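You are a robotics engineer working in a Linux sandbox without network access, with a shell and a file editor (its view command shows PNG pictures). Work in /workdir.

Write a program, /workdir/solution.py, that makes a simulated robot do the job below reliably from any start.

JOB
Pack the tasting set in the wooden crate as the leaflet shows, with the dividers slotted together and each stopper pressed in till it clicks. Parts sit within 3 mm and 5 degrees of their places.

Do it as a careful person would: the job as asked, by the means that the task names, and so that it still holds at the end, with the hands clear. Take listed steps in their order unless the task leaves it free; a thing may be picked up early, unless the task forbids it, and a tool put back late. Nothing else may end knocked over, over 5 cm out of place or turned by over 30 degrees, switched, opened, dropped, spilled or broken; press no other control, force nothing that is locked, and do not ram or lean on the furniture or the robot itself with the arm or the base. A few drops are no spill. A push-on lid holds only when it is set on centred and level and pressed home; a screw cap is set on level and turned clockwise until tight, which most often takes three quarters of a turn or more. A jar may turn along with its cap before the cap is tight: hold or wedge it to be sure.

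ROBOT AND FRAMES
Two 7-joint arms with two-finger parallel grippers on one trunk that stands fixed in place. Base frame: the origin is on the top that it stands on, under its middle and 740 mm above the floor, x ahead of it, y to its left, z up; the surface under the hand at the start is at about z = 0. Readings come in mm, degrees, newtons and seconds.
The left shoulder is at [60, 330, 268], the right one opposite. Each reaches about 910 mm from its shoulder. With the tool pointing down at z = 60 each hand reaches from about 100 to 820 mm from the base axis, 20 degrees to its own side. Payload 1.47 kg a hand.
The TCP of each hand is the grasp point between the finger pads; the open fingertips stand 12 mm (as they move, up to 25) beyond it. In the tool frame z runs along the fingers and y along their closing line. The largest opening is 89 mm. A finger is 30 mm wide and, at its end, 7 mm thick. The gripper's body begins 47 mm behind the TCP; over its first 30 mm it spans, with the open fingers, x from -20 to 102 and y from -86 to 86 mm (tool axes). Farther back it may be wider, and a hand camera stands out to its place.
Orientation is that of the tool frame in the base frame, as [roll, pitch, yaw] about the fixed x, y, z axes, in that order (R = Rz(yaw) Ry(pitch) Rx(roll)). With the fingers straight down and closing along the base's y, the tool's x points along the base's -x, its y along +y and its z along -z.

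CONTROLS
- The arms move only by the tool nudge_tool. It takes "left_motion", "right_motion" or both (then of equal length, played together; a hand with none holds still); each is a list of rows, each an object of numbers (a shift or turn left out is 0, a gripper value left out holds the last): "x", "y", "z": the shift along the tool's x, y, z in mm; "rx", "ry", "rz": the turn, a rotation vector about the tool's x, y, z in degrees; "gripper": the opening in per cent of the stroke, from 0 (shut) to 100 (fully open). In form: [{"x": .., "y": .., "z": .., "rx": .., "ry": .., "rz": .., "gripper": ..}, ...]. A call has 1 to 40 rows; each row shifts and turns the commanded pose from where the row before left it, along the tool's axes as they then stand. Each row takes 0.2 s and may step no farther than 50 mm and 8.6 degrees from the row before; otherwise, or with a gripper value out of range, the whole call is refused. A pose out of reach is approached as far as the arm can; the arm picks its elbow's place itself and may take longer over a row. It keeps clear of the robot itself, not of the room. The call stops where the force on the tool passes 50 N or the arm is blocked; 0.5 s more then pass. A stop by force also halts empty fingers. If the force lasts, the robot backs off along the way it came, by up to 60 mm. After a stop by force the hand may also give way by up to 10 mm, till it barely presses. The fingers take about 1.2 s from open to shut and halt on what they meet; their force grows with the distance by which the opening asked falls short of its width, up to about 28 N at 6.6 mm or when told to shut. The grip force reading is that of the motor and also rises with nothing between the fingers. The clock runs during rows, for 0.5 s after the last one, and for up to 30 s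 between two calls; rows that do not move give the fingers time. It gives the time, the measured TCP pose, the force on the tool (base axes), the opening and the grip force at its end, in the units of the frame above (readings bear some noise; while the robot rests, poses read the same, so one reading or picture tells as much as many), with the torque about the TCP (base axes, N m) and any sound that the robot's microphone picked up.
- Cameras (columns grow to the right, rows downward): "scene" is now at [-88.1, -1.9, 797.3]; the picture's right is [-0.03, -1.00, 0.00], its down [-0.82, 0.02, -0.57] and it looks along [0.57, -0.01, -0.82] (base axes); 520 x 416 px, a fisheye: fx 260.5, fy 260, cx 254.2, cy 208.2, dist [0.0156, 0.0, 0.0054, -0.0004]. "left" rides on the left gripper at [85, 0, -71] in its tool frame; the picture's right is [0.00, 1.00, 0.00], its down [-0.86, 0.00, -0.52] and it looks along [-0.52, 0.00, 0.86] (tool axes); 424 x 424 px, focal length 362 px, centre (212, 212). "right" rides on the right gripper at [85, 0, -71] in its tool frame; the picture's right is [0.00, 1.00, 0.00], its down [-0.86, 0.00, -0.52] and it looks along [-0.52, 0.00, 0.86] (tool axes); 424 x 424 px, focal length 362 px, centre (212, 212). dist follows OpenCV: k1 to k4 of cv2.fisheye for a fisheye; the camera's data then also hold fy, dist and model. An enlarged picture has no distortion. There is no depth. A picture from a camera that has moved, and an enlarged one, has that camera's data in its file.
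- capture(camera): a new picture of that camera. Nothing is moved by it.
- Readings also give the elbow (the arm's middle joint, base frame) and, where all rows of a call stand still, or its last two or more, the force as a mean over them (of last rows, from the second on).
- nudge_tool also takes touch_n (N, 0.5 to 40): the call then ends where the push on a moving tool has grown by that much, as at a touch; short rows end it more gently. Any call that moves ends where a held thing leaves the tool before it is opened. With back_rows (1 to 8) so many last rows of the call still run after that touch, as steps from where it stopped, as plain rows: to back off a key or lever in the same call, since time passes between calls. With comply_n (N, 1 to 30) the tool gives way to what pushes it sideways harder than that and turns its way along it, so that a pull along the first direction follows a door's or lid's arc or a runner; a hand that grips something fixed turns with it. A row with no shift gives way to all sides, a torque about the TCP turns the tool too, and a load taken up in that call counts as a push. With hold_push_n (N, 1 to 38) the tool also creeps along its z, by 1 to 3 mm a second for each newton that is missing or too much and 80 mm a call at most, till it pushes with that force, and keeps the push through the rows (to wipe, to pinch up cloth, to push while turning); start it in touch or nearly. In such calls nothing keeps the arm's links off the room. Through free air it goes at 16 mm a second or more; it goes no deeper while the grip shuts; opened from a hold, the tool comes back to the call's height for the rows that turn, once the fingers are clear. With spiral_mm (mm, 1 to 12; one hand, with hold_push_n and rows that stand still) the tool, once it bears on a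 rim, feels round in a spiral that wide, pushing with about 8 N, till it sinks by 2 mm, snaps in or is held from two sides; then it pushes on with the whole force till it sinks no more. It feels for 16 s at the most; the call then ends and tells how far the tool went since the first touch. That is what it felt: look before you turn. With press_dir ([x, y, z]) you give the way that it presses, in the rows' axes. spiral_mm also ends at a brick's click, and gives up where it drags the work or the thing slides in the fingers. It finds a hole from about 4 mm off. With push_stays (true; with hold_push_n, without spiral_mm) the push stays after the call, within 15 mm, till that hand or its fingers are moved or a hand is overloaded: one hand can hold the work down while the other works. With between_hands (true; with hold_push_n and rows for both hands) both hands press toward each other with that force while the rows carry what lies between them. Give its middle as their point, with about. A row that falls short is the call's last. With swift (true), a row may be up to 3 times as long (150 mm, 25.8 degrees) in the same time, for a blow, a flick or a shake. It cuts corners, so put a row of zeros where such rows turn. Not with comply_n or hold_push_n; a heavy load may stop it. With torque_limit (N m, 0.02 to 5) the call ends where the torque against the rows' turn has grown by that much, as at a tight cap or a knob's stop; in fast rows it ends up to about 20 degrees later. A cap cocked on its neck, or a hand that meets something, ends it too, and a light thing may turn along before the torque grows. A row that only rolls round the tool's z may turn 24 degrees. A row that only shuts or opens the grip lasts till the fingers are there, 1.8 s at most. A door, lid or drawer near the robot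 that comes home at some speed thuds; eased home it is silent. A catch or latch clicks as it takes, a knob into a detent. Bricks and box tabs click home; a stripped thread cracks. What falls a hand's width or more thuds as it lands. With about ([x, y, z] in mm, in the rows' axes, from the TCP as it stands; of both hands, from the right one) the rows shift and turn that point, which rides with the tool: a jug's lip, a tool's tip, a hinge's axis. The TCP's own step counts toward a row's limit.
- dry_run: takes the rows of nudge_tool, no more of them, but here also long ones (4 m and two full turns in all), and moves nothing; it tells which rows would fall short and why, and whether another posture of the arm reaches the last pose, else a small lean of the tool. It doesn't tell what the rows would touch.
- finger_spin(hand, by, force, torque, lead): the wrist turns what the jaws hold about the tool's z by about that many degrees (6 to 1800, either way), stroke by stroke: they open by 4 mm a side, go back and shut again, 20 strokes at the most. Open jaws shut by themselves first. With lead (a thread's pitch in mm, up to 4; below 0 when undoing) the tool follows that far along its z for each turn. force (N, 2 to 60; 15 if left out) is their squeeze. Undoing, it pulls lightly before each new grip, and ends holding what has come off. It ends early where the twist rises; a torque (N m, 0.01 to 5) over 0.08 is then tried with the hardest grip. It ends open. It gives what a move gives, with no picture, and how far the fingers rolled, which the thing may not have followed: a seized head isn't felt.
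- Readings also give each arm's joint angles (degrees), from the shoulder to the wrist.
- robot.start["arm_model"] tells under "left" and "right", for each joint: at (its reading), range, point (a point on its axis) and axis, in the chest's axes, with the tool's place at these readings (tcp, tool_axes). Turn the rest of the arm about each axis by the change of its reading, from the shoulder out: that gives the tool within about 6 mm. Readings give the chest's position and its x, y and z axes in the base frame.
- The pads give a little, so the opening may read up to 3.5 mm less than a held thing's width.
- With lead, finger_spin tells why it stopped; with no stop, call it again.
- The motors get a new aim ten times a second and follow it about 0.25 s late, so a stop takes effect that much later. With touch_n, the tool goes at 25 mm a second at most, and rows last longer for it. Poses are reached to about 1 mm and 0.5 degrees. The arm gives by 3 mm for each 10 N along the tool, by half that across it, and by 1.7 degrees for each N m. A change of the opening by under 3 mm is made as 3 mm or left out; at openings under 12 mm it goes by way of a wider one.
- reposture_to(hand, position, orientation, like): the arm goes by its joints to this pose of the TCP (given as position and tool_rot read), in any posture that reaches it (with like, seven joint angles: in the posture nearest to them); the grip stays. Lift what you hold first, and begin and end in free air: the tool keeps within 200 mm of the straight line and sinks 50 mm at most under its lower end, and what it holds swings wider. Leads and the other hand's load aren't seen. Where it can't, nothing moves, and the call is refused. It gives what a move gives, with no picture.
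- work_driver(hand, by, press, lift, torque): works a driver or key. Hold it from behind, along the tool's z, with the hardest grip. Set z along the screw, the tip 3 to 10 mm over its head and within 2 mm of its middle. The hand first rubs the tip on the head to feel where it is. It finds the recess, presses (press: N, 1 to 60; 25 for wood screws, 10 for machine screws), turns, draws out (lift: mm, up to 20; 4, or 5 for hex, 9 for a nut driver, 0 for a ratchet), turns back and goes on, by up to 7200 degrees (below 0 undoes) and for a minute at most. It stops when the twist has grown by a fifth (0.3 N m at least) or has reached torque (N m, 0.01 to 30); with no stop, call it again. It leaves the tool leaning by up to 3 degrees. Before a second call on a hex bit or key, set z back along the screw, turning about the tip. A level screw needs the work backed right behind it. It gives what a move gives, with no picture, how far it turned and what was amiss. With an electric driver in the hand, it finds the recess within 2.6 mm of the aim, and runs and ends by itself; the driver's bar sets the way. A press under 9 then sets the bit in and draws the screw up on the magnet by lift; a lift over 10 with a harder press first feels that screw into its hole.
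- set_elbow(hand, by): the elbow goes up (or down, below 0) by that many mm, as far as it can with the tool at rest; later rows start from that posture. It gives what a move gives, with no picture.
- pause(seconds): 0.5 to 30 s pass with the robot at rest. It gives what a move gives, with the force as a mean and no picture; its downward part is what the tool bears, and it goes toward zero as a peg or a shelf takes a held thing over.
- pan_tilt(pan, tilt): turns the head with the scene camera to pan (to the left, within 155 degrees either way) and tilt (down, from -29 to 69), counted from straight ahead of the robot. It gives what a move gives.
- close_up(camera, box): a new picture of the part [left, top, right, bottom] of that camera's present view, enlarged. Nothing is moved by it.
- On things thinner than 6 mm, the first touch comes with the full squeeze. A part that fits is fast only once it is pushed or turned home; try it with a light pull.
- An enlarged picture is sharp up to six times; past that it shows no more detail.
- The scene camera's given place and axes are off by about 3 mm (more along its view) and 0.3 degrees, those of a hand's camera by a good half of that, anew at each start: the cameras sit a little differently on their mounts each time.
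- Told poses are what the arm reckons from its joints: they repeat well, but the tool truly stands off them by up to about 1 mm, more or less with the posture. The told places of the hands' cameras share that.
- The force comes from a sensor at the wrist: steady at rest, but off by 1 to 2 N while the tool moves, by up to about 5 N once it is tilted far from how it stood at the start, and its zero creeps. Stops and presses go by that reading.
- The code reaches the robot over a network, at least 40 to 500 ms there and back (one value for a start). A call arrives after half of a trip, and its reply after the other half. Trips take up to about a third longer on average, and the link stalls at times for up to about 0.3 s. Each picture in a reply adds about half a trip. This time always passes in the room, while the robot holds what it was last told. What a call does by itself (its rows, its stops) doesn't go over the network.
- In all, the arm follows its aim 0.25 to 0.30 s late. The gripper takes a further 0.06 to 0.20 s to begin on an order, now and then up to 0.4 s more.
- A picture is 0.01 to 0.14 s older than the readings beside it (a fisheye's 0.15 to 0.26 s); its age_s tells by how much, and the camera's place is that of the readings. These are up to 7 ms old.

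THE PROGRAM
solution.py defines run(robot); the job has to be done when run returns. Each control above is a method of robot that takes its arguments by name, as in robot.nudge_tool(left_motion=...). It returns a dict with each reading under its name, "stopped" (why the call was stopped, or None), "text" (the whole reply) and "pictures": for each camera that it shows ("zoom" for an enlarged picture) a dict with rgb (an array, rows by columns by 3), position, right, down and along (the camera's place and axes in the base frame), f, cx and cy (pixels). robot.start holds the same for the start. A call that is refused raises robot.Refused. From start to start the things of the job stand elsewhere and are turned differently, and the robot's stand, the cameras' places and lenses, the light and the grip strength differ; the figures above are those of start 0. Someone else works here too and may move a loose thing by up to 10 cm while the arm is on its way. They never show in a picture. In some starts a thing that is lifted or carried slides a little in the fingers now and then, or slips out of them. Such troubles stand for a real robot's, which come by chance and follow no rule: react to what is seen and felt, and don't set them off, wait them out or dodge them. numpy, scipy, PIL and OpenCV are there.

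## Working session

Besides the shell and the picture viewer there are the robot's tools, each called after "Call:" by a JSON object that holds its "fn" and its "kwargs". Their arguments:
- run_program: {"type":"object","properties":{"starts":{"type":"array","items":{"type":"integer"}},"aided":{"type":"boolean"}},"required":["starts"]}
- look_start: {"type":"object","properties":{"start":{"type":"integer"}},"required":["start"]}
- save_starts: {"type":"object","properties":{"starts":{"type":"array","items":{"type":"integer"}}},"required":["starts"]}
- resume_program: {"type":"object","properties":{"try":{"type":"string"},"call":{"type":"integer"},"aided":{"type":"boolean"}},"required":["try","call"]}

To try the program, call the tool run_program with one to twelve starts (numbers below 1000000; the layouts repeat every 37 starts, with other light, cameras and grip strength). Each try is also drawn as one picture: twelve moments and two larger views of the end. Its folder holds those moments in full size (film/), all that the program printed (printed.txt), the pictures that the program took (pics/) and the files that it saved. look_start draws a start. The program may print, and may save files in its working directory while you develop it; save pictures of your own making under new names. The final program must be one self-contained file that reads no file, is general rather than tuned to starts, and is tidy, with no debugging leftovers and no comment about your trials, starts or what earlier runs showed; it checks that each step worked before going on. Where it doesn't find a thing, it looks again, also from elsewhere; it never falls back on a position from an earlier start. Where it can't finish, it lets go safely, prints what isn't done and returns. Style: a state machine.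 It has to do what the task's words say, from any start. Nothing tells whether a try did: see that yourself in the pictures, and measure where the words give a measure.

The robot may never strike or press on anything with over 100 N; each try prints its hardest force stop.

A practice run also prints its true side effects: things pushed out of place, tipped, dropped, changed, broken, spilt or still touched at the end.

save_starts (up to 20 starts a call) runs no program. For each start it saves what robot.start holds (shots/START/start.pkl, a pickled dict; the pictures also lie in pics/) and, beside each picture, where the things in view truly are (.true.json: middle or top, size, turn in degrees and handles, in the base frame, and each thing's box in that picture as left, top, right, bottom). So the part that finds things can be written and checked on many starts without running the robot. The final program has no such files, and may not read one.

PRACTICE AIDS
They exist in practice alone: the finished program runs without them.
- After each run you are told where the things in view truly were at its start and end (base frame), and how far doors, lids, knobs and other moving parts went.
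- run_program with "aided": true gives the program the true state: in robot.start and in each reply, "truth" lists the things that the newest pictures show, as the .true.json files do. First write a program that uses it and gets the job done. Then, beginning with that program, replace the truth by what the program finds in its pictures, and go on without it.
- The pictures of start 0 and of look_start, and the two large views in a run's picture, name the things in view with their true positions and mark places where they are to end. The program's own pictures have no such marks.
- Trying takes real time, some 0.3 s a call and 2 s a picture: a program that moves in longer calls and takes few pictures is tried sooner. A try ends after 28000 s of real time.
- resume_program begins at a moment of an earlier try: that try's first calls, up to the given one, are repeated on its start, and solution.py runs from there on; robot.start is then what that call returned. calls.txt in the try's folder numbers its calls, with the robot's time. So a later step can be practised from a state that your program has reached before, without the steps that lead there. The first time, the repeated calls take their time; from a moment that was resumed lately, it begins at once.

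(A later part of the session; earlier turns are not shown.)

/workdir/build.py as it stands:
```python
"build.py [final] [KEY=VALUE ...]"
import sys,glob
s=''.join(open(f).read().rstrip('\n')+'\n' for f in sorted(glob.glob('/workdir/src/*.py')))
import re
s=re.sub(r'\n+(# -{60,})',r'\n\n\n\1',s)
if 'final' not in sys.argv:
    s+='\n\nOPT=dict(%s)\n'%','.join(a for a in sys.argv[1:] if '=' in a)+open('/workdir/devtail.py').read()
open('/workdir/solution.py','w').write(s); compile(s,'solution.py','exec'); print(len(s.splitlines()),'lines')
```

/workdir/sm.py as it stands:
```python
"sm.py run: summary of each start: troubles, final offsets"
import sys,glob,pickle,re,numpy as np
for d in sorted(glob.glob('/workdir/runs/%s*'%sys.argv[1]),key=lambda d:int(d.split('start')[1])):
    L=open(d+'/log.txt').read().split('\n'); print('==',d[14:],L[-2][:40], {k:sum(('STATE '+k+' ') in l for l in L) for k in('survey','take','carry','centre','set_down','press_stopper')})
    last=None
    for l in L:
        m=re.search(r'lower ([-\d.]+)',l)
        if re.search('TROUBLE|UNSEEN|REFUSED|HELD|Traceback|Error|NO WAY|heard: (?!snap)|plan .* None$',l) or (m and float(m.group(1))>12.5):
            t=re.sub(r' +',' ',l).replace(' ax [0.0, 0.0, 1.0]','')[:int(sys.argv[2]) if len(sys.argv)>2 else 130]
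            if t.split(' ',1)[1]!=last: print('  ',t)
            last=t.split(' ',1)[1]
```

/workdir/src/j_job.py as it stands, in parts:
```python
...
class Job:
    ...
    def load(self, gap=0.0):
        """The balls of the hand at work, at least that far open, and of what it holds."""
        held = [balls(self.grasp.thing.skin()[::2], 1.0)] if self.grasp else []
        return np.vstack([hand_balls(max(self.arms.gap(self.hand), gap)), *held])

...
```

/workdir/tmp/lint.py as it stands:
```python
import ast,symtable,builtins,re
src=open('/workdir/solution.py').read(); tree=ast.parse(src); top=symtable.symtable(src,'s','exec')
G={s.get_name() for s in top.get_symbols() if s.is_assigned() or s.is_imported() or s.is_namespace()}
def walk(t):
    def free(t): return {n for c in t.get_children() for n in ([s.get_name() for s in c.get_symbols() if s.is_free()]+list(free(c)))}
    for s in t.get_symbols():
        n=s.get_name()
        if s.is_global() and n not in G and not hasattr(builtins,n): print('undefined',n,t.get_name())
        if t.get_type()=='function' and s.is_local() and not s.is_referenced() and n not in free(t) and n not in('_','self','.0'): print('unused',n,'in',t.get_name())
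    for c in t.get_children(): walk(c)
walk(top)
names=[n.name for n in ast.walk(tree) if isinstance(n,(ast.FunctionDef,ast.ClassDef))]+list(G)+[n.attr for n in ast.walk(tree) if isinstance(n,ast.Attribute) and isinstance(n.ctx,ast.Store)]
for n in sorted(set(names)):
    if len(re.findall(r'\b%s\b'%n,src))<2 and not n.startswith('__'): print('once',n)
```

```bash
cd /workdir; python3 sm.py 052 170 | head -70; grep -n "orange glass\|STATE drag" runs/052_start269/log.txt | cut -c1-200 | head; python3 build.py most=5 stop='"press_stopper"'
```

```text
== 052_start233 984/1706   REPOSTURE right {'survey': 4, 'take': 20, 'carry': 14, 'centre': 0, 'set_down': 4, 'press_stopper': 1}
   137/267 TROUBLE carry stopped in row 13 (left hand): the held thing left the tool; the commanded pose is now the measured one
   250/482 HELD long divider [422. 174.4 124. ] yaw -89.3 changed 0.6 err [-1. -6.6 1.5] tilt 20 gap 2.9
   290/550 TROUBLE take stopped in row 5 (left hand): the held thing left the tool; the commanded pose is now the measured one
   667/1163 plan blue bottle [ 374.4 -442.9 23.9] ax [0.09, -0.99, 0.06] None
   667/1163 plan orange bottle [ 298. -446.7 25.9] ax [0.08, -0.99, 0.09] None
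   754/1307 HELD blue bottle [ 531. -407.7 91.3] ax [0.0, -1.0, 0.01] changed 0.6 err [-0. 5.3 0.3] tilt 90 gap 43.1
   793/1365 plan orange bottle [ 298. -446.7 25.9] ax [0.08, -0.99, 0.09] None
   795/1380 NO WAY [ 295.1 -408.5 103.2]
   803/1401 plan orange bottle [ 298. -446.7 25.9] ax [0.08, -0.99, 0.09] None
   804/1414 NO WAY [ 295.1 -408.5 103.2]
   807/1417 plan orange bottle [ 298. -446.7 25.9] ax [0.08, -0.99, 0.09] None
== 052_start240 607/998   REPOSTURE right {'survey': 1, 'take': 14, 'carry': 13, 'centre': 0, 'set_down': 4, 'press_stopper': 1}
   131/237 HELD long divider [336.1 28.3 133.1] yaw 90.0 changed 0.9 err [ 0.1 -2.7 0.6] tilt 0 gap 2.9
   262/444 HELD short divider [364.4 28.3 132.8] yaw -179.6 changed 0.5 err [-2.6 -0.7 0.3] tilt 0 gap 2.9
   268/453 lower 41.5 xy [-0.3 0.4] F [0.0, -0.1, -0.1]
   302/501 HELD short divider [365.3 287.6 79. ] yaw -89.9 changed 0.4 err [ 0.3 -2.4 0.5] tilt 0 gap 2.9
   309/509 HELD short divider [364.5 -29.2 132.5] yaw -179.9 changed 0.4 err [-2.5 -0.2 -0. ] tilt 0 gap 2.9
   314/518 lower 41.1 xy [-0.6 -0.9] F [-2.5, -0.2, 0.6]
   333/549 plan blue bottle [ 324.5 -433.6 25.8] ax [-0.14, -0.99, 0.09] None
   350/585 HELD green bottle [ 464.5 -444.6 91.6] ax [0.0, -1.0, 0.04] changed 0.6 err [-0.5 -2.6 0.6] tilt 90 gap 43.7
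   355/591 HELD green bottle [ 529.6 -475.4 92.9] ax [-0.71, -0.71, -0.0] changed 0.6 err [-2.4 -1.4 -0.1] tilt 92 gap 43.7
   377/626 plan blue bottle [ 324.5 -433.6 25.8] ax [-0.14, -0.99, 0.09] None
   391/657 HELD orange bottle [ 185.4 -432.3 90.7] ax [-0.26, -0.96, 0.03] changed 0.8 err [ 0.4 2.7 -1.3] tilt 90 gap 43.2
   398/671 HELD orange bottle [ 320.2 -310.4 127.7] ax [-0.0, 0.0, 1.0] changed 0.8 err [-0.8 0.6 -2.3] tilt 2 gap 43.2
   430/716 plan blue bottle [ 324.5 -433.6 25.8] ax [-0.14, -0.99, 0.09] None
== 052_start247 674/1356   REPOSTURE right {'survey': 1, 'take': 14, 'carry': 13, 'centre': 1, 'set_down': 4, 'press_stopper': 1}
   146/327 lower 41.2 xy [-0.3 -0.1] F [-2.8, -0.3, 0.6]
   228/485 lower 43.0 xy [-0.4 -1. ] F [-3.5, -0.3, 1.8]
   274/579 lower 43.5 xy [-0.5 0.4] F [-2.3, -0.1, 0.2]
   321/664 lower 44.7 xy [-0. 0.] F [-0.4, -0.2, 0.1]
   443/893 plan blue bottle [ 387.3 -395.7 24.4] ax [0.06, -0.99, 0.11] None
   466/948 HELD orange bottle [ 529.6 -385.3 118.2] ax [-0.0, 0.0, 1.0] changed 0.6 err [-0.4 1.7 -1.8] tilt 1 gap 43.5
   502/1014 plan blue bottle [ 387.3 -395.7 24.4] ax [0.06, -0.99, 0.11] None
   592/1206 HELD blue bottle [ 530.7 -386.8 90. ] ax [-0.0, 1.0, 0.0] changed 0.2 err [ 0.7 -2.8 -2. ] tilt 90 gap 43.2
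   599/1218 HELD blue bottle [ 529.7 -385.1 119.1] ax [0.0, -0.0, 1.0] changed 0.2 err [-0.3 0.9 -2.9] tilt 0 gap 43.2
== 052_start254 596/1064   REPOSTURE right {'survey': 1, 'take': 12, 'carry': 11, 'centre': 1, 'set_down': 2, 'press_stopper': 1}
   231/436 HELD short divider [365.9 86.4 132.6] yaw 0.1 changed 0.7 err [-2.1 -0.6 2.1] tilt 1 gap 2.8
   235/444 lower 45.1 xy [-1. 0.2] F [0.0, -0.1, -0.4]
   286/535 lower 44.6 xy [-0.1 0.6] F [-1.0, -0.3, 0.0]
   327/599 HELD short divider [367.3 -28.1 132.8] yaw -179.9 changed 0.2 err [-2.7 -0.1 -0.7] tilt 0 gap 2.8
   333/610 lower 43.3 xy [-0.7 -0.4] F [-2.6, 0.0, 1.0]
   403/729 HELD green bottle [ 494.4 -424.8 92.2] ax [-0.03, -1.0, 0.02] changed 0.4 err [0.4 3.2 0.2] tilt 90 gap 43.2
   410/740 HELD green bottle [ 575.1 -520.4 118.8] ax [-0.0, 0.0, 1.0] changed 0.4 err [ 0.1 0.6 -3.2] tilt 1 gap 43.2
   474/846 plan blue bottle [ 406.2 -450.5 23. ] ax [-0.08, -0.99, 0.07] None
== 052_start258 585/1000   REPOSTURE right {'survey': 1, 'take': 12, 'carry': 11, 'centre': 0, 'set_down': 2, 'press_stopper': 1}
   281/507 lower 41.8 xy [ 0.1 -0.3] F [-1.5, 0.0, 0.5]
   327/574 lower 41.1 xy [-0.8 -0.2] F [-0.1, -0.5, 0.2]
   409/706 plan blue bottle [ 377.4 -349.1 24.4] ax [0.12, -0.99, 0.04] None
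   505/876 HELD blue bottle [ 529.3 -334.6 91.1] ax [-0.0, 1.0, 0.01] changed 0.2 err [ 0.3 -7.6 0.1] tilt 90 gap 43.7
   510/885 HELD blue bottle [ 530.6 -325. 123.5] ax [-0.0, 0.0, 1.0] changed 4.4 err [ 0.6 -0. -3.5] tilt 1 gap 43.7
== 052_start266 641/1244   REPOSTURE right {'survey': 1, 'take': 15, 'carry': 12, 'centre': 0, 'set_down': 3, 'press_stopper': 1}
   367/702 plan blue bottle [ 410. -349.7 23. ] ax [-0.07, -1.0, 0.04] None
   370/714 NO WAY [ 204.9 -344.6 100.7]
   377/733 plan blue bottle [ 410. -349.7 23. ] ax [-0.07, -1.0, 0.04] None
== 052_start269 621/1026   REPOSTURE right {'survey': 1, 'take': 12, 'carry': 11, 'centre': 2, 'set_down': 2, 'press_stopper': 1}
   142/266 lower 41.4 xy [-0. -0.1] F [-0.1, 0.1, 0.2]
   230/402 lower 40.9 xy [-0.4 0.2] F [-0.8, 0.0, 0.4]
   318/550 lower 41.1 xy [-1.2 -0.4] F [-0.5, 0.0, 0.7]
   427/712 plan blue bottle [ 328.7 -394. 24.8] ax [-0.05, -1.0, 0.08] None
   520/870 HELD blue bottle [ 582.8 -410. 90.5] ax [-0.0, -1.0, 0.02] changed 0.5 err [-0.2 3. -0.5] tilt 90 gap 44.0
   526/880 HELD blue bottle [ 485.1 -415.2 118.4] ax [-0.0, -0.0, 1.0] changed 0.5 err [ 0.1 0.8 -3.6] tilt 1 gap 44.0
== 052_start270 767/1442   REPOSTURE right {'survey': 2, 'take': 18, 'carry': 13, 'centre': 0, 'set_down': 4, 'press_stopper': 1}
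   266/508 REFUSED reposture_to it found no way there; nothing moved
   384/717 plan blue bottle [ 374.4 -443.4 24.5] ax [0.08, -1.0, 0.05] None
   384/717 plan orange bottle [ 298. -446.9 26.7] ax [0.07, -0.99, 0.1] None
   515/962 NO WAY [ 295.3 -408.6 103.5]
   523/984 plan orange bottle [ 298. -446.9 26.7] ax [0.07, -0.99, 0.1] None
   524/997 NO WAY [ 295.3 -408.6 103.5]
   527/1001 plan orange bottle [ 298. -446.9 26.7] ax [0.07, -0.99, 0.1] None
22:      orange glass [ 328.4 -255.7   39. ] ax [0.0, 0.0, 1.0] q0.52 err [ -65.6 -163.7    0. ] tilt 0 
23:      orange glass [395.5 -91.4  39. ] ax [0.0, 0.0, 1.0] q0.54 err [1.5 0.6 0. ] tilt 0 
24:      orange glass [  23.9 -183.6   30. ] ax [0.0, 0.0, 1.0] q0.57 err [-370.1  -91.6   -9. ] tilt 0 
149:437/738 STATE drag cpu 50
3029 lines
```

Call:
{"fn": "resume_program", "kwargs": {"try": "051_start271", "call": 171, "aided": true}}

```text
start 271: the program ran to its end; ended at 1676 s after 816 calls; force stops 0; side effects: none; picture: runs/053_start271/film.png
truly, at the start (base frame, mm): wooden crate middle [365.0, 130.0, 35.0], turned -90.0 degrees; long divider middle [405.0, 398.0, 32.0], turned -90.0 degrees; long divider middle [445.0, 398.0, 32.0], turned -90.0 degrees; short divider middle [285.0, 390.0, 32.0], turned -90.0 degrees; short divider middle [325.0, 390.0, 32.0], turned -90.0 degrees; short divider middle [365.0, 390.0, 32.0], turned -90.0 degrees; blue bottle middle [351.0, -263.0, 57.0], turned -67.0 degrees; blue shot glass middle [247.0, -91.0, 39.0], turned -84.0 degrees; blue shot glass middle [357.0, -106.0, 39.0], turned 90.0 degrees; blue shot glass middle [444.0, -170.0, 39.0], turned 90.0 degrees; green bottle middle [474.0, -265.0, 57.0], turned 104.0 degrees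; green shot glass middle [270.0, -170.0, 39.0], turned 90.0 degrees; green shot glass middle [357.0, -42.0, 39.0], turned 90.0 degrees; green shot glass middle [444.0, -106.0, 39.0], turned 90.0 degrees; orange bottle middle [150.0, -267.0, 22.0], turned -92.0 degrees; orange shot glass middle [444.0, -42.0, 39.0], turned 90.0 degrees
truly, at the end (base frame, mm): wooden crate middle [364.0, 129.0, 35.0], turned -90.0 degrees; long divider middle [393.0, 129.0, 38.0], turned -90.0 degrees; long divider middle [336.0, 129.0, 38.0], turned -90.0 degrees; short divider middle [365.0, 186.0, 38.0], turned -180.0 degrees; short divider middle [365.0, 129.0, 38.0], turned -180.0 degrees; short divider middle [365.0, 71.0, 38.0], turned -180.0 degrees; blue bottle middle [420.0, 215.0, 63.0], turned -66.0 degrees; blue shot glass middle [246.0, -92.0, 39.0], turned -83.0 degrees; blue shot glass middle [356.0, -106.0, 39.0], turned 90.0 degrees; blue shot glass middle [444.0, -170.0, 39.0], turned 90.0 degrees; green bottle middle [364.0, 215.0, 63.0], turned 104.0 degrees; green shot glass middle [270.0, -171.0, 39.0], turned 90.0 degrees; green shot glass middle [356.0, -42.0, 39.0], turned 90.0 degrees; green shot glass middle [443.0, -106.0, 39.0], turned 90.0 degrees; orange bottle middle [307.0, 214.0, 63.0], turned -69.0 degrees; orange shot glass middle [443.0, -42.0, 39.0], turned 90.0 degrees
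Trouble in state take: stopped in row 3 (left hand): the held thing left the tool; the commanded pose is now the measured one
Trouble in state set_down: the orange bottle lands on something
Not done: orange glass not packed, orange glass not packed, orange glass not packed, green glass not packed, green glass not packed, green glass not packed, blue glass not packed, blue glass not packed, blue glass not packed, stopper of the orange bottle not clicked in, stopper of the green bottle not clicked in, stopper of the blue bottle not clicked in
calls 813 clock 1676.3 cpu 101
```

```bash
cd /workdir; python3 sm.py 053 190 | head -30; awk -F/ '$1>=384 && $1<=600' runs/052_start270/log.txt | grep -v "STATE\|crate\|DRY\|HELD" | cut -c1-220 | head -40; python3 - <<'EOF'
import pickle,numpy as np
st,calls=pickle.load(open('/workdir/runs/052_start269/calls.pkl','rb'))
last=None
for i,(n,kw,r) in enumerate(calls):
    if isinstance(r,dict) and r.get('truth'):
        g=[t['centre'] for t in r['truth'] if t['name']=='orange shot glass']
        if g and g!=last: print(i,g,r['right_position'],r['left_position']); last=g
EOF
python3 - <<'EOF'
from PIL import Image
import glob
ims=[]
for r in ('052_start270','052_start233','052_start266','052_start254'):
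    fs=sorted(glob.glob('/workdir/runs/%s/film/*'%r)); print(len(fs),[f.split('/')[-1] for f in fs][-3:])
EOF
```

```text
== 053_start271 813/1676   REPOSTURE right {'survey': 3, 'take': 12, 'carry': 11, 'centre': 0, 'set_down': 4, 'press_stopper': 1}
   160/598 plan long divider [411.8 397.6 23.6] yaw -90.1 None
   172/623 TROUBLE take stopped in row 3 (left hand): the held thing left the tool; the commanded pose is now the measured one
   288/836 plan long divider [416.6 401.8 25.8] yaw -81.8 None
   342/938 HELD long divider [391.4 129.3 133.2] yaw -89.9 changed 0.9 err [0.4 1.3 2.7] tilt 1 gap 2.9
   443/1111 lower 41.2 xy [ 0.5 -0.3] F [0.3, -0.9, 0.0]
   587/1322 HELD orange bottle [ 150. -265.8 91.4] ax [-1.0, 0.04, -0.01] changed 0.6 err [-1. 0.2 2.4] tilt 112 gap 43.2
   594/1331 HELD orange bottle [ 529.9 -310.2 93.7] ax [-0.0, 1.0, 0.0] changed 0.6 err [-0.1 0.8 2.7] tilt 112 gap 43.2
   598/1338 TROUBLE set_down the orange bottle lands on something
384/717   offset green bottle [0.3 1.5] q0.66 err [ 0.1  0.  -0.5] tilt 0
384/717   plan blue bottle [ 374.4 -443.4   24.5] ax [0.08, -1.0, 0.05] None
384/717   plan orange bottle [ 298.  -446.9   26.7] ax [0.07, -0.99, 0.1] None
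384/717   plan blue bottle [ 374.4 -443.4   24.5] ax [0.08, -1.0, 0.05] right b105 w44 c12/7/8 lean 18/18 way [-0.   0.3  1. ] to blue bottle [ 374.4 -393.4   33.5] ax [0.08, -1.0, 0.05]
391/740   fit track blue bottle [ 374.  -444.4   24.5] ax [0.07, -1.0, 0.05] moved [-0.5 -1.   0. ] 1deg q0.60 err [-0.  -1.4 -0.5] tilt 86
396/750   gap 43.7
416/784   identify 3 views; unseen [] 
416/784   plan blue bottle [ 377.7 -398.9   24.1] ax [0.07, -0.97, -0.23] right b-105 w44 c2/3/4 lean 2/15 way [0. 0. 1.] to blue bottle [ 530. -415.   23.] ax [-0.0, -1.0, 0.0]
421/792   fit track blue bottle [ 377.3 -399.3   24.1] ax [0.07, -0.97, -0.23] moved [-0.4 -0.4  0. ] 0deg q0.58 err [ 0.3 -1.3  0.1] tilt 104
423/798   gap 43.3
437/818   lower 0.3 xy [ 0.4 -0. ] F [0.5, 0.0, 0.9]
452/846   identify 3 views; unseen [] 
452/846   plan blue bottle [ 532.4 -413.7   22.6] ax [0.02, -1.0, 0.01] right b45 w44 c2/12/11 lean 44/45 way [0. 0. 1.] to blue bottle [ 530.  -415.    48.5] ax [0.0, 0.0, 1.0]
458/858   fit track blue bottle [ 531.5 -409.2   22.6] ax [0.02, -1.0, 0.01] moved [-0.9  4.5  0. ] 0deg q0.44 err [-0.5  4.8  0.6] tilt 90
459/858   fit track blue bottle [ 532.4 -414.3   22.6] ax [0.01, -1.0, 0.01] moved [-0.  -0.6  0. ] 1deg q0.59 err [ 0.4 -0.3  0.6] tilt 90
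463/867   gap 43.3
476/890   lower 0.3 xy [0.3 0.6] F [0.7, 0.0, 1.3]
481/897   plan blue bottle [ 530.  -415.    47.5] ax [0.0, 0.0, 1.0] right b0 w23 c0/4/4 lean 0/0 way [0. 0. 1.] to blue bottle [421.6 115.3  63.5] ax [0.0, 0.0, 1.0]
487/904   fit track blue bottle [ 530.6 -415.    47.5] ax [0.0, 0.0, 1.0] moved [0.6 0.  0. ] 0deg q0.54 err [-0.4  0.  -0.5] tilt 0
491/913   gap 22.9
508/939   lower 0.4 xy [-0.   0.6] F [0.0, -0.1, 1.4]
513/944   offset blue bottle [-0.4 -0.3] q0.65 err [ 0.4 -0.2 -0.5] tilt 0
513/944   plan orange bottle [ 298.  -446.9   26.7] ax [0.07, -0.99, 0.1] None
513/944   plan orange bottle [ 298.  -446.9   26.7] ax [0.07, -0.99, 0.1] right b120 w44 c6/15/3 lean 36/36 way [0. 0. 1.] to orange bottle [ 298.  -356.9   35.7] ax [0.07, -0.99, 0.1]
513/944   NO ROUTE [422.4 116.2 186.7] [ 295.3 -408.6  103.5]
513/944   NO ROUTE [422.4 116.2 186.7] [ 295.3 -408.6  103.5]
515/962   NO ROUTE [422.8 115.9 289.7] [ 295.3 -408.6  103.5]
515/962   NO ROUTE [422.8 115.9 289.7] [ 295.3 -408.6  103.5]
515/962   NO WAY [ 295.3 -408.6  103.5]
523/984   REPOSTURE right
523/984   plan orange bottle [ 298.  -446.9   26.7] ax [0.07, -0.99, 0.1] None
523/984   plan orange bottle [ 298.  -446.9   26.7] ax [0.07, -0.99, 0.1] right b-120 w44 c6/15/3 lean 36/36 way [0. 0. 1.] to orange bottle [ 298.  -356.9   35.7] ax [0.07, -0.99, 0.1]
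523/984   NO ROUTE [ 150.4 -760.2  349.9] [ 295.3 -408.6  103.5]
523/984   NO ROUTE [ 150.4 -760.2  349.9] [ 295.3 -408.6  103.5]
524/997   NO ROUTE [ 150.2 -760.1  350.1] [ 295.3 -408.6  103.5]
524/997   NO ROUTE [ 150.2 -760.1  350.1] [ 295.3 -408.6  103.5]
524/997   NO WAY [ 295.3 -408.6  103.5]
527/1001   plan orange bottle [ 298.  -446.9   26.7] ax [0.07, -0.99, 0.1] None
527/1001   plan orange bottle [ 298.  -446.9   26.7] ax [0.07, -0.99, 0.1] right b-90 w44 c7/14/4 lean 16/16 way [0.3 0.1 1. ] to orange bottle [ 254.7 -421.9   26.7] ax [0.07, -0.99, 0.1]
533/1020   fit track orange bottle [ 297.  -448.9   26.7] ax [0.07, -0.99, 0.1] moved [-1. -2.  0.] 0deg q0.40 err [ 0.  -0.9  0.7] tilt 86
12 ['09_1082s.png', '10_1268s.png', '11_1442s.png']
12 ['09_1239s.png', '10_1531s.png', '11_1706s.png']
12 ['09_927s.png', '10_1092s.png', '11_1244s.png']
12 ['09_821s.png', '10_914s.png', '11_1064s.png']Traceback (most recent call last):
  File "<stdin>", line 7, in <module>
KeyError: 'right_position'
```

```bash
cd /workdir && python3 - <<'EOF'
import pickle,numpy as np
st,calls=pickle.load(open('/workdir/runs/052_start269/calls.pkl','rb'))
last=None
for i,(n,kw,r) in enumerate(calls):
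    if isinstance(r,dict) and r.get('truth'):
        g=[t['centre'] for t in r['truth'] if t['name']=='orange shot glass']
        if g and g!=last: print(i,g,r.get('right_position')); last=g
from PIL import Image
import glob
rows=[]
for r in ('052_start270','052_start233','052_start266','052_start254'):
    fs=sorted(glob.glob('/workdir/runs/%s/film/*'%r)); rows.append(np.vstack([np.array(Image.open(f).convert('RGB').resize((480,360))) for f in (fs[0],fs[-1])]))
Image.fromarray(np.hstack(rows)).save('/workdir/tmp/m.png')
EOF
awk -F/ '$1>=580 && $1<=700' runs/053_start271/log.txt | grep -v "STATE\|crate\|DRY" | cut -c1-200 | head -20
```

```text
0 [[394.0, -92.0, 39.0]] None
428 [[357.0, -83.0, 39.0]] [330.7, -358.5, 104.7]
582/1318   gap 43.5
587/1322   HELD orange bottle [ 150.  -265.8   91.4] ax [-1.0, 0.04, -0.01] changed 0.6 err [-1.   0.2  2.4] tilt 112 gap 43.2
594/1331   HELD orange bottle [ 529.9 -310.2   93.7] ax [-0.0, 1.0, 0.0] changed 0.6 err [-0.1  0.8  2.7] tilt 112 gap 43.2
598/1338   lower 8.2 xy [-0.1  0.3] F [-1.0, 0.5, -0.2]
598/1338 TROUBLE set_down the orange bottle lands on something
610/1354   lower 8.3 xy [ 0.2 -0.3] F [-1.6, 0.4, -0.8]
618/1369   REPOSTURE right
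625/1387   REPOSTURE right
627/1387   mat [351.8 129.7] q0.36
659/1436   fit take_stock stopper [420.  218.1 110. ] ax [0.0, 0.0, 1.0] moved [-0.3  2.8  0. ] 0deg q0.13 
659/1436   fit take_stock stopper [363.3 212.8 110. ] ax [0.0, 0.0, 1.0] moved [-0.4 -2.4  0. ] 0deg q0.24 
659/1436   identify 8 views; unseen [] 
675/1466   identify 11 views; unseen [] 
675/1466   plan orange bottle [ 559.1 -215.6   21.9] ax [-0.03, 1.0, -0.01] right b90 w44 c2/4/4 lean 1/0 way [0. 0. 1.] to orange bottle [ 560. -205.   23.] ax [-0.71, 0.71, 0.0]
682/1480   fit track orange bottle [ 560.3 -215.6   21.9] ax [-0.04, 1.0, -0.01] moved [ 1.3 -0.   0. ] 0deg q0.48 err [ 0.3 -0.6 -0.1] tilt 90
685/1487   gap 42.9
700/1505   lower 0.5 xy [ 0.6 -0.4] F [-1.6, 0.5, -0.7]
```

View /workdir/tmp/m.png

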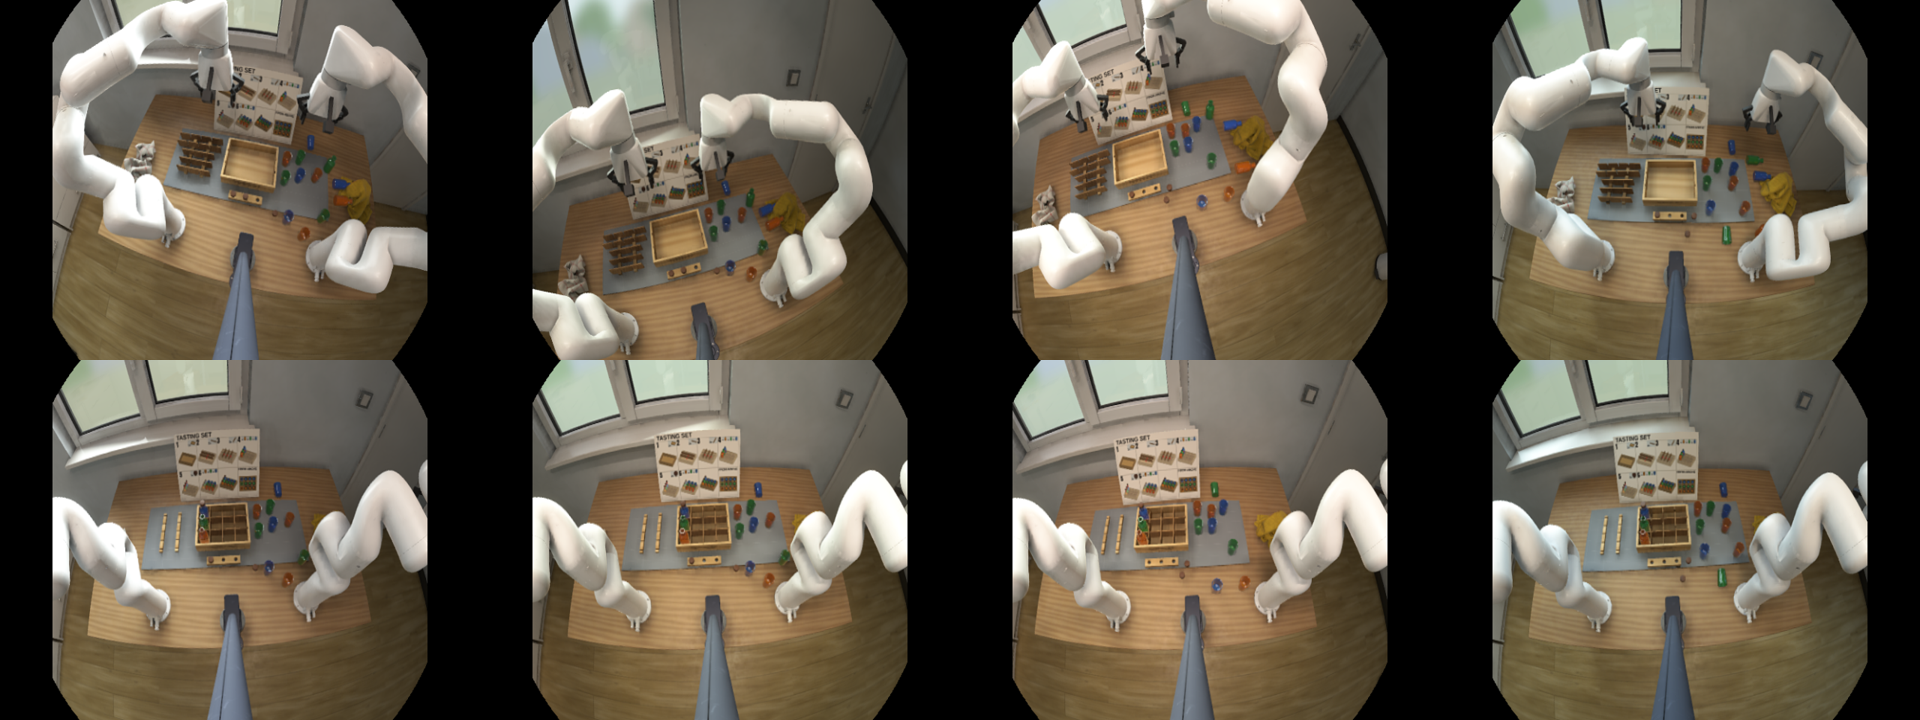

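```bash
cd /workdir && python3 build.py final && python3 tmp/lint.py | grep -v unused | head; awk 'length>120' solution.py | head; cp solution.py tmp/final_v2.py; cp -r src tmp/src_e50; grep -n -i "truth\|open(\|pickle\|start [0-9]" solution.py | head
```

```text
2887 lines
```

Call:
{"fn": "run_program", "kwargs": {"starts": [276,277,278,279,280,281,282,283]}}

```text
start 276: the program ran to its end; ended at 1492 s after 992 calls; force stops 0; side effects: none; picture: runs/054_start276/film.png
truly, at the start (base frame, mm): wooden crate middle [365.0, 30.0, 35.0], turned -90.0 degrees; long divider middle [405.0, 298.0, 32.0], turned -90.0 degrees; long divider middle [445.0, 298.0, 32.0], turned -90.0 degrees; short divider middle [285.0, 290.0, 32.0], turned -90.0 degrees; short divider middle [325.0, 290.0, 32.0], turned -90.0 degrees; short divider middle [365.0, 290.0, 32.0], turned -90.0 degrees; blue bottle middle [385.0, -343.0, 57.0], turned 160.0 degrees; blue shot glass middle [270.0, -142.0, 39.0], turned 90.0 degrees; blue shot glass middle [413.0, -209.0, 39.0], turned 98.0 degrees; blue shot glass middle [444.0, -270.0, 39.0], turned 90.0 degrees; green bottle middle [493.0, -336.0, 57.0], turned 126.0 degrees; green shot glass middle [267.0, -252.0, 39.0], turned -158.0 degrees; green shot glass middle [357.0, -142.0, 39.0], turned 90.0 degrees; green shot glass middle [555.0, -269.0, 19.0], turned 89.0 degrees; orange bottle middle [296.0, -344.0, 57.0], turned 10.0 degrees; orange shot glass middle [444.0, -142.0, 39.0], turned 90.0 degrees
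truly, at the end (base frame, mm): wooden crate middle [366.0, 31.0, 35.0], turned -90.0 degrees; long divider middle [395.0, 30.0, 38.0], turned -90.0 degrees; long divider middle [338.0, 30.0, 38.0], turned -90.0 degrees; short divider middle [367.0, 87.0, 38.0], turned -180.0 degrees; short divider middle [367.0, 30.0, 38.0], turned 180.0 degrees; short divider middle [367.0, -27.0, 38.0], turned 180.0 degrees; blue bottle middle [422.0, 116.0, 63.0], turned 160.0 degrees; blue shot glass middle [423.0, 58.0, 45.0], turned 90.0 degrees; blue shot glass middle [423.0, 1.0, 45.0], turned 83.0 degrees; blue shot glass middle [423.0, -56.0, 45.0], turned 105.0 degrees; green bottle middle [366.0, 117.0, 63.0], turned 126.0 degrees; green shot glass middle [365.0, 3.0, 45.0], turned -114.0 degrees; green shot glass middle [365.0, 59.0, 45.0], turned 135.0 degrees; green shot glass middle [366.0, -55.0, 45.0], turned -119.0 degrees; orange bottle middle [309.0, 117.0, 63.0], turned 9.0 degrees; orange shot glass middle [309.0, 59.0, 45.0], turned 150.0 degrees
The tasting set is packed.

start 277: the program ran to its end; ended at 1994 s after 1221 calls; force stops 0; side effects: none; picture: runs/054_start277/film.png
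truly, at the start (base frame, mm): wooden crate middle [365.0, 30.0, 35.0], turned -90.0 degrees; long divider middle [405.0, 298.0, 32.0], turned -90.0 degrees; long divider middle [445.0, 298.0, 32.0], turned -90.0 degrees; short divider middle [285.0, 290.0, 32.0], turned -90.0 degrees; short divider middle [325.0, 290.0, 32.0], turned -90.0 degrees; short divider middle [365.0, 290.0, 32.0], turned -90.0 degrees; blue bottle middle [326.0, -432.0, 29.0], turned -13.0 degrees; blue shot glass middle [262.0, -183.0, 39.0], turned 128.0 degrees; blue shot glass middle [502.0, -244.0, 39.0], turned 84.0 degrees; blue shot glass middle [556.0, -342.0, 20.0], turned 72.0 degrees; green bottle middle [465.0, -444.0, 22.0], turned -179.0 degrees; green shot glass middle [245.0, -283.0, 39.0], turned -4.0 degrees; green shot glass middle [357.0, -142.0, 39.0], turned 90.0 degrees; green shot glass middle [444.0, -206.0, 39.0], turned 90.0 degrees; orange bottle middle [186.0, -436.0, 22.0], turned 164.0 degrees; orange shot glass middle [444.0, -142.0, 39.0], turned 90.0 degrees
truly, at the end (base frame, mm): wooden crate middle [366.0, 31.0, 35.0], turned -90.0 degrees; long divider middle [395.0, 30.0, 38.0], turned -90.0 degrees; long divider middle [338.0, 30.0, 38.0], turned -90.0 degrees; short divider middle [367.0, 86.0, 38.0], turned 180.0 degrees; short divider middle [366.0, 30.0, 38.0], turned 180.0 degrees; short divider middle [367.0, -28.0, 38.0], turned 180.0 degrees; blue bottle middle [423.0, 117.0, 63.0], turned -109.0 degrees; blue shot glass middle [423.0, 60.0, 45.0], turned -142.0 degrees; blue shot glass middle [422.0, 4.0, 45.0], turned 84.0 degrees; blue shot glass middle [423.0, -55.0, 45.0], turned 71.0 degrees; green bottle middle [365.0,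 117.0, 63.0], turned 165.0 degrees; green shot glass middle [366.0, -55.0, 45.0], turned -4.0 degrees; green shot glass middle [366.0, 58.0, 45.0], turned 90.0 degrees; green shot glass middle [366.0, 3.0, 45.0], turned 90.0 degrees; orange bottle middle [309.0, 117.0, 63.0], turned -149.0 degrees; orange shot glass middle [309.0, 59.0, 45.0], turned 45.0 degrees
Trouble in state take: the orange bottle isn't seen where it was
Trouble in state take: the stopper isn't seen where it was
The tasting set is packed.

start 278: the program ran to its end; ended at 2068 s after 1361 calls; force stops 0; side effects: none; picture: runs/054_start278/film.png
truly, at the start (base frame, mm): wooden crate middle [365.0, 30.0, 35.0], turned -90.0 degrees; long divider middle [405.0, 298.0, 32.0], turned -90.0 degrees; long divider middle [445.0, 298.0, 32.0], turned -90.0 degrees; short divider middle [285.0, 290.0, 32.0], turned -90.0 degrees; short divider middle [325.0, 290.0, 32.0], turned -90.0 degrees; short divider middle [365.0, 290.0, 32.0], turned -90.0 degrees; blue bottle middle [357.0, -334.0, 57.0], turned 90.0 degrees; blue shot glass middle [121.0, -190.0, 30.0], turned 136.0 degrees; blue shot glass middle [334.0, -263.0, 39.0], turned 97.0 degrees; blue shot glass middle [474.0, -299.0, 39.0], turned 164.0 degrees; green bottle middle [497.0, -427.0, 22.0], turned 3.0 degrees; green shot glass middle [173.0, -214.0, 20.0], turned 74.0 degrees; green shot glass middle [357.0, -142.0, 39.0], turned 90.0 degrees; green shot glass middle [503.0, -229.0, 39.0], turned -89.0 degrees; orange bottle middle [272.0, -426.0, 22.0], turned 177.0 degrees; orange shot glass middle [444.0, -142.0, 39.0], turned 90.0 degrees
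truly, at the end (base frame, mm): wooden crate middle [366.0, 30.0, 35.0], turned -90.0 degrees; long divider middle [395.0, 29.0, 38.0], turned -90.0 degrees; long divider middle [338.0, 30.0, 38.0], turned -90.0 degrees; short divider middle [366.0, 87.0, 38.0], turned 0.0 degrees; short divider middle [367.0, 30.0, 38.0], turned 180.0 degrees; short divider middle [366.0, -28.0, 38.0], turned 180.0 degrees; blue bottle middle [423.0, 117.0, 63.0], turned 90.0 degrees; blue shot glass middle [424.0, 1.0, 45.0], turned -174.0 degrees; blue shot glass middle [425.0, 58.0, 45.0], turned 98.0 degrees; blue shot glass middle [423.0, -57.0, 45.0], turned 150.0 degrees; green bottle middle [366.0, 117.0, 63.0], turned 124.0 degrees; green shot glass middle [367.0, -55.0, 45.0], turned -153.0 degrees; green shot glass middle [365.0, 60.0, 45.0], turned 60.0 degrees; green shot glass middle [366.0, 1.0, 45.0], turned -14.0 degrees; orange bottle middle [310.0, 115.0, 63.0], turned -153.0 degrees; orange shot glass middle [309.0, 58.0, 45.0], turned -165.0 degrees
Trouble in state take: stopped in row 5 (left hand): the held thing left the tool; the commanded pose is now the measured one
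Trouble in state take: stopped in row 4 (right hand): the arm was blocked (arm near the robot's body); the commanded pose is now the measured one
Trouble in state take: stopped in row 4 (right hand): the arm was blocked (arm near the robot's body); the commanded pose is now the measured one
The tasting set is packed.

start 279: the program ran to its end; ended at 1502 s after 1053 calls; force stops 0; side effects: none; picture: runs/054_start279/film.png
truly, at the start (base frame, mm): wooden crate middle [365.0, 130.0, 35.0], turned -90.0 degrees; long divider middle [405.0, 398.0, 32.0], turned -90.0 degrees; long divider middle [445.0, 398.0, 32.0], turned -90.0 degrees; short divider middle [285.0, 390.0, 32.0], turned -90.0 degrees; short divider middle [325.0, 390.0, 32.0], turned -90.0 degrees; short divider middle [365.0, 390.0, 32.0], turned -90.0 degrees; blue bottle middle [404.0, -269.0, 57.0], turned -106.0 degrees; blue shot glass middle [249.0, -169.0, 39.0], turned 179.0 degrees; blue shot glass middle [357.0, -106.0, 39.0], turned 90.0 degrees; blue shot glass middle [444.0, -170.0, 39.0], turned 90.0 degrees; green bottle middle [481.0, -238.0, 57.0], turned -117.0 degrees; green shot glass middle [157.0, -68.0, 30.0], turned -56.0 degrees; green shot glass middle [357.0, -42.0, 39.0], turned 90.0 degrees; green shot glass middle [484.0, -111.0, 39.0], turned 170.0 degrees; orange bottle middle [143.0, -221.0, 22.0], turned -100.0 degrees; orange shot glass middle [421.0, -45.0, 39.0], turned -151.0 degrees
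truly, at the end (base frame, mm): wooden crate middle [366.0, 131.0, 35.0], turned -90.0 degrees; long divider middle [395.0, 130.0, 38.0], turned -90.0 degrees; long divider middle [338.0, 130.0, 38.0], turned -90.0 degrees; short divider middle [367.0, 187.0, 38.0], turned 180.0 degrees; short divider middle [366.0, 130.0, 38.0], turned 180.0 degrees; short divider middle [367.0, 72.0, 38.0], turned 180.0 degrees; blue bottle middle [423.0, 217.0, 63.0], turned -106.0 degrees; blue shot glass middle [423.0, 45.0, 45.0], turned -91.0 degrees; blue shot glass middle [422.0, 159.0, 45.0], turned 90.0 degrees; blue shot glass middle [423.0, 103.0, 45.0], turned 90.0 degrees; green bottle middle [365.0, 216.0, 63.0], turned -117.0 degrees; green shot glass middle [366.0, 46.0, 45.0], turned -56.0 degrees; green shot glass middle [366.0, 159.0, 45.0], turned 135.0 degrees; green shot glass middle [366.0, 102.0, 45.0], turned 170.0 degrees; orange bottle middle [309.0, 217.0, 63.0], turned -165.0 degrees; orange shot glass middle [309.0, 159.0, 45.0], turned 179.0 degrees
The tasting set is packed.

start 280: the program ran to its end; ended at 2318 s after 1343 calls; force stops 0; side effects: none; picture: runs/054_start280/film.png
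truly, at the start (base frame, mm): wooden crate middle [315.0, -20.0, 35.0], turned -90.0 degrees; long divider middle [355.0, 248.0, 32.0], turned -90.0 degrees; long divider middle [395.0, 248.0, 32.0], turned -90.0 degrees; short divider middle [235.0, 240.0, 32.0], turned -90.0 degrees; short divider middle [275.0, 240.0, 32.0], turned -90.0 degrees; short divider middle [315.0, 240.0, 32.0], turned -90.0 degrees; blue bottle middle [516.0, -291.0, 22.0], turned 96.0 degrees; blue shot glass middle [92.0, -212.0, 30.0], turned -120.0 degrees; blue shot glass middle [307.0, -256.0, 39.0], turned 90.0 degrees; blue shot glass middle [396.0, -402.0, 39.0], turned -108.0 degrees; green bottle middle [515.0, -384.0, 22.0], turned 87.0 degrees; green shot glass middle [212.0, -340.0, 39.0], turned -20.0 degrees; green shot glass middle [261.0, -189.0, 39.0], turned -138.0 degrees; green shot glass middle [394.0, -256.0, 39.0], turned 90.0 degrees; orange shot glass middle [394.0, -192.0, 39.0], turned 90.0 degrees; orange shot glass middle [220.0, -256.0, 39.0], turned 90.0 degrees
truly, at the end (base frame, mm): wooden crate middle [316.0, -20.0, 35.0], turned -90.0 degrees; long divider middle [345.0, -21.0, 38.0], turned -90.0 degrees; long divider middle [288.0, -20.0, 38.0], turned -90.0 degrees; short divider middle [316.0, 37.0, 38.0], turned -180.0 degrees; short divider middle [317.0, -20.0, 38.0], turned 180.0 degrees; short divider middle [317.0, -77.0, 38.0], turned 180.0 degrees; blue bottle middle [373.0, 67.0, 63.0], turned -131.0 degrees; blue shot glass middle [372.0, -105.0, 45.0], turned -59.0 degrees; blue shot glass middle [373.0, 9.0, 45.0], turned 90.0 degrees; blue shot glass middle [372.0, -48.0, 45.0], turned -33.0 degrees; green bottle middle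 [316.0, 66.0, 63.0], turned -169.0 degrees; green shot glass middle [316.0, -105.0, 45.0], turned -19.0 degrees; green shot glass middle [317.0, 8.0, 45.0], turned -138.0 degrees; green shot glass middle [316.0, -47.0, 45.0], turned 150.0 degrees; orange bottle middle [259.0, 65.0, 63.0], turned 4.0 degrees; orange shot glass middle [259.0, 8.0, 45.0], turned 16.0 degrees
Trouble in state take: the fingers met something on their way to the green glass
The tasting set is packed.

start 281: the program ran to its end; ended at 1796 s after 1084 calls; force stops 0; side effects: none; picture: runs/054_start281/film.png
truly, at the start (base frame, mm): wooden crate middle [365.0, -70.0, 35.0], turned -90.0 degrees; long divider middle [405.0, 198.0, 32.0], turned -90.0 degrees; long divider middle [445.0, 198.0, 32.0], turned -90.0 degrees; short divider middle [285.0, 190.0, 32.0], turned -90.0 degrees; short divider middle [325.0, 190.0, 32.0], turned -90.0 degrees; short divider middle [365.0, 190.0, 32.0], turned -90.0 degrees; blue bottle middle [346.0, -458.0, 57.0], turned 30.0 degrees; blue shot glass middle [554.0, -400.0, 19.0], turned 76.0 degrees; blue shot glass middle [444.0, -370.0, 39.0], turned 90.0 degrees; green bottle middle [497.0, -461.0, 57.0], turned 123.0 degrees; green shot glass middle [254.0, -390.0, 39.0], turned -7.0 degrees; green shot glass middle [357.0, -242.0, 39.0], turned 90.0 degrees; green shot glass middle [444.0, -306.0, 39.0], turned 90.0 degrees; orange bottle middle [270.0, -541.0, 22.0], turned -179.0 degrees; orange shot glass middle [444.0, -242.0, 39.0], turned 90.0 degrees; orange shot glass middle [211.0, -259.0, 39.0], turned 10.0 degrees
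truly, at the end (base frame, mm): wooden crate middle [366.0, -70.0, 35.0], turned -90.0 degrees; long divider middle [395.0, -71.0, 38.0], turned -90.0 degrees; long divider middle [338.0, -71.0, 38.0], turned -90.0 degrees; short divider middle [367.0, -13.0, 38.0], turned -180.0 degrees; short divider middle [367.0, -70.0, 38.0], turned 180.0 degrees; short divider middle [367.0, -127.0, 38.0], turned 180.0 degrees; blue bottle middle [424.0, 17.0, 63.0], turned 30.0 degrees; blue shot glass middle [423.0, -97.0, 45.0], turned 114.0 degrees; blue shot glass middle [424.0, -155.0, 45.0], turned 161.0 degrees; blue shot glass middle [423.0, -42.0, 45.0], turned 90.0 degrees; green bottle middle [366.0, 14.0, 63.0], turned 123.0 degrees; green shot glass middle [366.0, -156.0, 45.0], turned 83.0 degrees; green shot glass middle [366.0, -42.0, 45.0], turned 120.0 degrees; green shot glass middle [366.0, -98.0, 45.0], turned -171.0 degrees; orange bottle middle [309.0, 16.0, 63.0], turned 130.0 degrees; orange shot glass middle [309.0, -41.0, 45.0], turned 165.0 degrees
Trouble in state set_down: the orange bottle lands on something
The tasting set is packed.

start 282: the program ran to its end; ended at 2234 s after 1173 calls; force stops 0; side effects: none; picture: runs/054_start282/film.png
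truly, at the start (base frame, mm): wooden crate middle [365.0, 80.0, 35.0], turned -90.0 degrees; long divider middle [405.0, 348.0, 32.0], turned -90.0 degrees; long divider middle [445.0, 348.0, 32.0], turned -90.0 degrees; short divider middle [285.0, 340.0, 32.0], turned -90.0 degrees; short divider middle [325.0, 340.0, 32.0], turned -90.0 degrees; short divider middle [365.0, 340.0, 32.0], turned -90.0 degrees; blue bottle middle [331.0, -281.0, 57.0], turned -95.0 degrees; blue shot glass middle [270.0, -92.0, 39.0], turned 90.0 degrees; blue shot glass middle [357.0, -156.0, 39.0], turned 90.0 degrees; blue shot glass middle [425.0, -249.0, 39.0], turned -177.0 degrees; green bottle middle [567.0, -300.0, 22.0], turned -93.0 degrees; green shot glass middle [117.0, -168.0, 30.0], turned 26.0 degrees; green shot glass middle [357.0, -92.0, 39.0], turned 90.0 degrees; green shot glass middle [566.0, -196.0, 20.0], turned 110.0 degrees; orange bottle middle [215.0, -387.0, 22.0], turned 10.0 degrees; orange shot glass middle [432.0, -80.0, 39.0], turned 90.0 degrees
truly, at the end (base frame, mm): wooden crate middle [365.0, 81.0, 35.0], turned -90.0 degrees; long divider middle [394.0, 80.0, 38.0], turned -90.0 degrees; long divider middle [337.0, 80.0, 38.0], turned -90.0 degrees; short divider middle [365.0, 137.0, 38.0], turned -180.0 degrees; short divider middle [366.0, 81.0, 38.0], turned -180.0 degrees; short divider middle [366.0, 23.0, 38.0], turned -180.0 degrees; blue bottle middle [423.0, 167.0, 63.0], turned -95.0 degrees; blue shot glass middle [422.0, 109.0, 45.0], turned 91.0 degrees; blue shot glass middle [423.0, 53.0, 45.0], turned 93.0 degrees; blue shot glass middle [423.0, -6.0, 45.0], turned -147.0 degrees; green bottle middle [367.0,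 167.0, 63.0], turned 175.0 degrees; green shot glass middle [366.0, 51.0, 45.0], turned 41.0 degrees; green shot glass middle [366.0, 109.0, 45.0], turned 79.0 degrees; green shot glass middle [366.0, -5.0, 45.0], turned 143.0 degrees; orange bottle middle [308.0, 166.0, 63.0], turned 68.0 degrees; orange shot glass middle [309.0, 109.0, 45.0], turned 105.0 degrees
Trouble in state take: the fingers didn't get hold of the stopper
The tasting set is packed.

start 283: the program ran to its end; ended at 1695 s after 1003 calls; force stops 0; side effects: none; picture: runs/054_start283/film.png
truly, at the start (base frame, mm): wooden crate middle [315.0, 80.0, 35.0], turned -90.0 degrees; long divider middle [355.0, 348.0, 32.0], turned -90.0 degrees; long divider middle [395.0, 348.0, 32.0], turned -90.0 degrees; short divider middle [235.0, 340.0, 32.0], turned -90.0 degrees; short divider middle [275.0, 340.0, 32.0], turned -90.0 degrees; short divider middle [315.0, 340.0, 32.0], turned -90.0 degrees; blue bottle middle [325.0, -309.0, 57.0], turned -29.0 degrees; blue shot glass middle [99.0, -104.0, 30.0], turned 65.0 degrees; blue shot glass middle [247.0, -131.0, 39.0], turned 71.0 degrees; blue shot glass middle [521.0, -199.0, 20.0], turned -109.0 degrees; green bottle middle [434.0, -295.0, 57.0], turned 158.0 degrees; green shot glass middle [198.0, -203.0, 39.0], turned 110.0 degrees; green shot glass middle [307.0, -92.0, 39.0], turned 90.0 degrees; green shot glass middle [394.0, -156.0, 39.0], turned 90.0 degrees; orange bottle middle [220.0, -284.0, 57.0], turned 90.0 degrees; orange shot glass middle [416.0, -85.0, 39.0], turned -19.0 degrees
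truly, at the end (base frame, mm): wooden crate middle [316.0, 80.0, 35.0], turned -90.0 degrees; long divider middle [345.0, 79.0, 38.0], turned -90.0 degrees; long divider middle [288.0, 79.0, 38.0], turned -90.0 degrees; short divider middle [317.0, 136.0, 38.0], turned -180.0 degrees; short divider middle [317.0, 79.0, 38.0], turned -180.0 degrees; short divider middle [317.0, 22.0, 38.0], turned 180.0 degrees; blue bottle middle [374.0, 167.0, 63.0], turned -29.0 degrees; blue shot glass middle [373.0, 53.0, 45.0], turned 171.0 degrees; blue shot glass middle [374.0, 109.0, 45.0], turned 67.0 degrees; blue shot glass middle [374.0, -6.0, 45.0], turned 163.0 degrees; green bottle middle [317.0, 167.0, 63.0], turned 157.0 degrees; green shot glass middle [317.0, -6.0, 45.0], turned 110.0 degrees; green shot glass middle [316.0, 108.0, 45.0], turned 149.0 degrees; green shot glass middle [318.0, 52.0, 45.0], turned 75.0 degrees; orange bottle middle [260.0, 167.0, 63.0], turned 90.0 degrees; orange shot glass middle [260.0, 109.0, 45.0], turned 56.0 degrees
The tasting set is packed.
```

```bash
cd /workdir; cmp solution.py tmp/final_v2.py && echo same; ls runs/054_start276 | head -20; cat tmp/fin.py | head -30; python3 - <<'EOF'
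from PIL import Image
im=Image.open('/workdir/runs/054_start276/film.png'); print(im.size)
EOF
```

```text
same
calls.txt
film
film.png
pics
printed.txt
solution.py
import pickle,glob,sys,numpy as np,collections
np.set_printoptions(precision=2,suppress=True,linewidth=200)
E=collections.defaultdict(list); worst=[]
for f in sorted(sum([glob.glob('runs/%s*/calls.pkl'%a) for a in sys.argv[1:]],[])):
    s,c=pickle.load(open(f,'rb')); T=[r['truth'] for n,k,r in c if isinstance(r,dict) and r.get('truth')]
    if not T: continue
    T=T[-1]; cr=[t for t in T if 'crate' in t['name']]
    if not cr: continue
    cr=cr[0]; w=0
    a=np.radians(cr['yaw']); R=np.array([[np.cos(a),-np.sin(a)],[np.sin(a),np.cos(a)]])
    for t in T:
        if 'bottle' in t['name'] or 'glass' in t['name']:
            p=(np.array(t['centre'][:2])-cr['centre'][:2])@R
            if abs(p[0])>110 or abs(p[1])>80: continue
            e=p-[(np.floor(p[0]/57)+.5)*57,np.round(p[1]/57)*57]; E[t['name']].append(e); w=max(w,np.hypot(*e))
    worst.append((round(w,1),f[5:-10]))
for k,v in sorted(E.items()): v=np.array(v); d=np.hypot(*v.T); print(k,len(v),'mean',v.mean(0),'sd',v.std(0),'>2.4',(d>2.4).sum(),'>2.9',(d>2.9).sum())
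print(sorted(worst)[::-1][:14],len(worst))
(1280, 1000)
```

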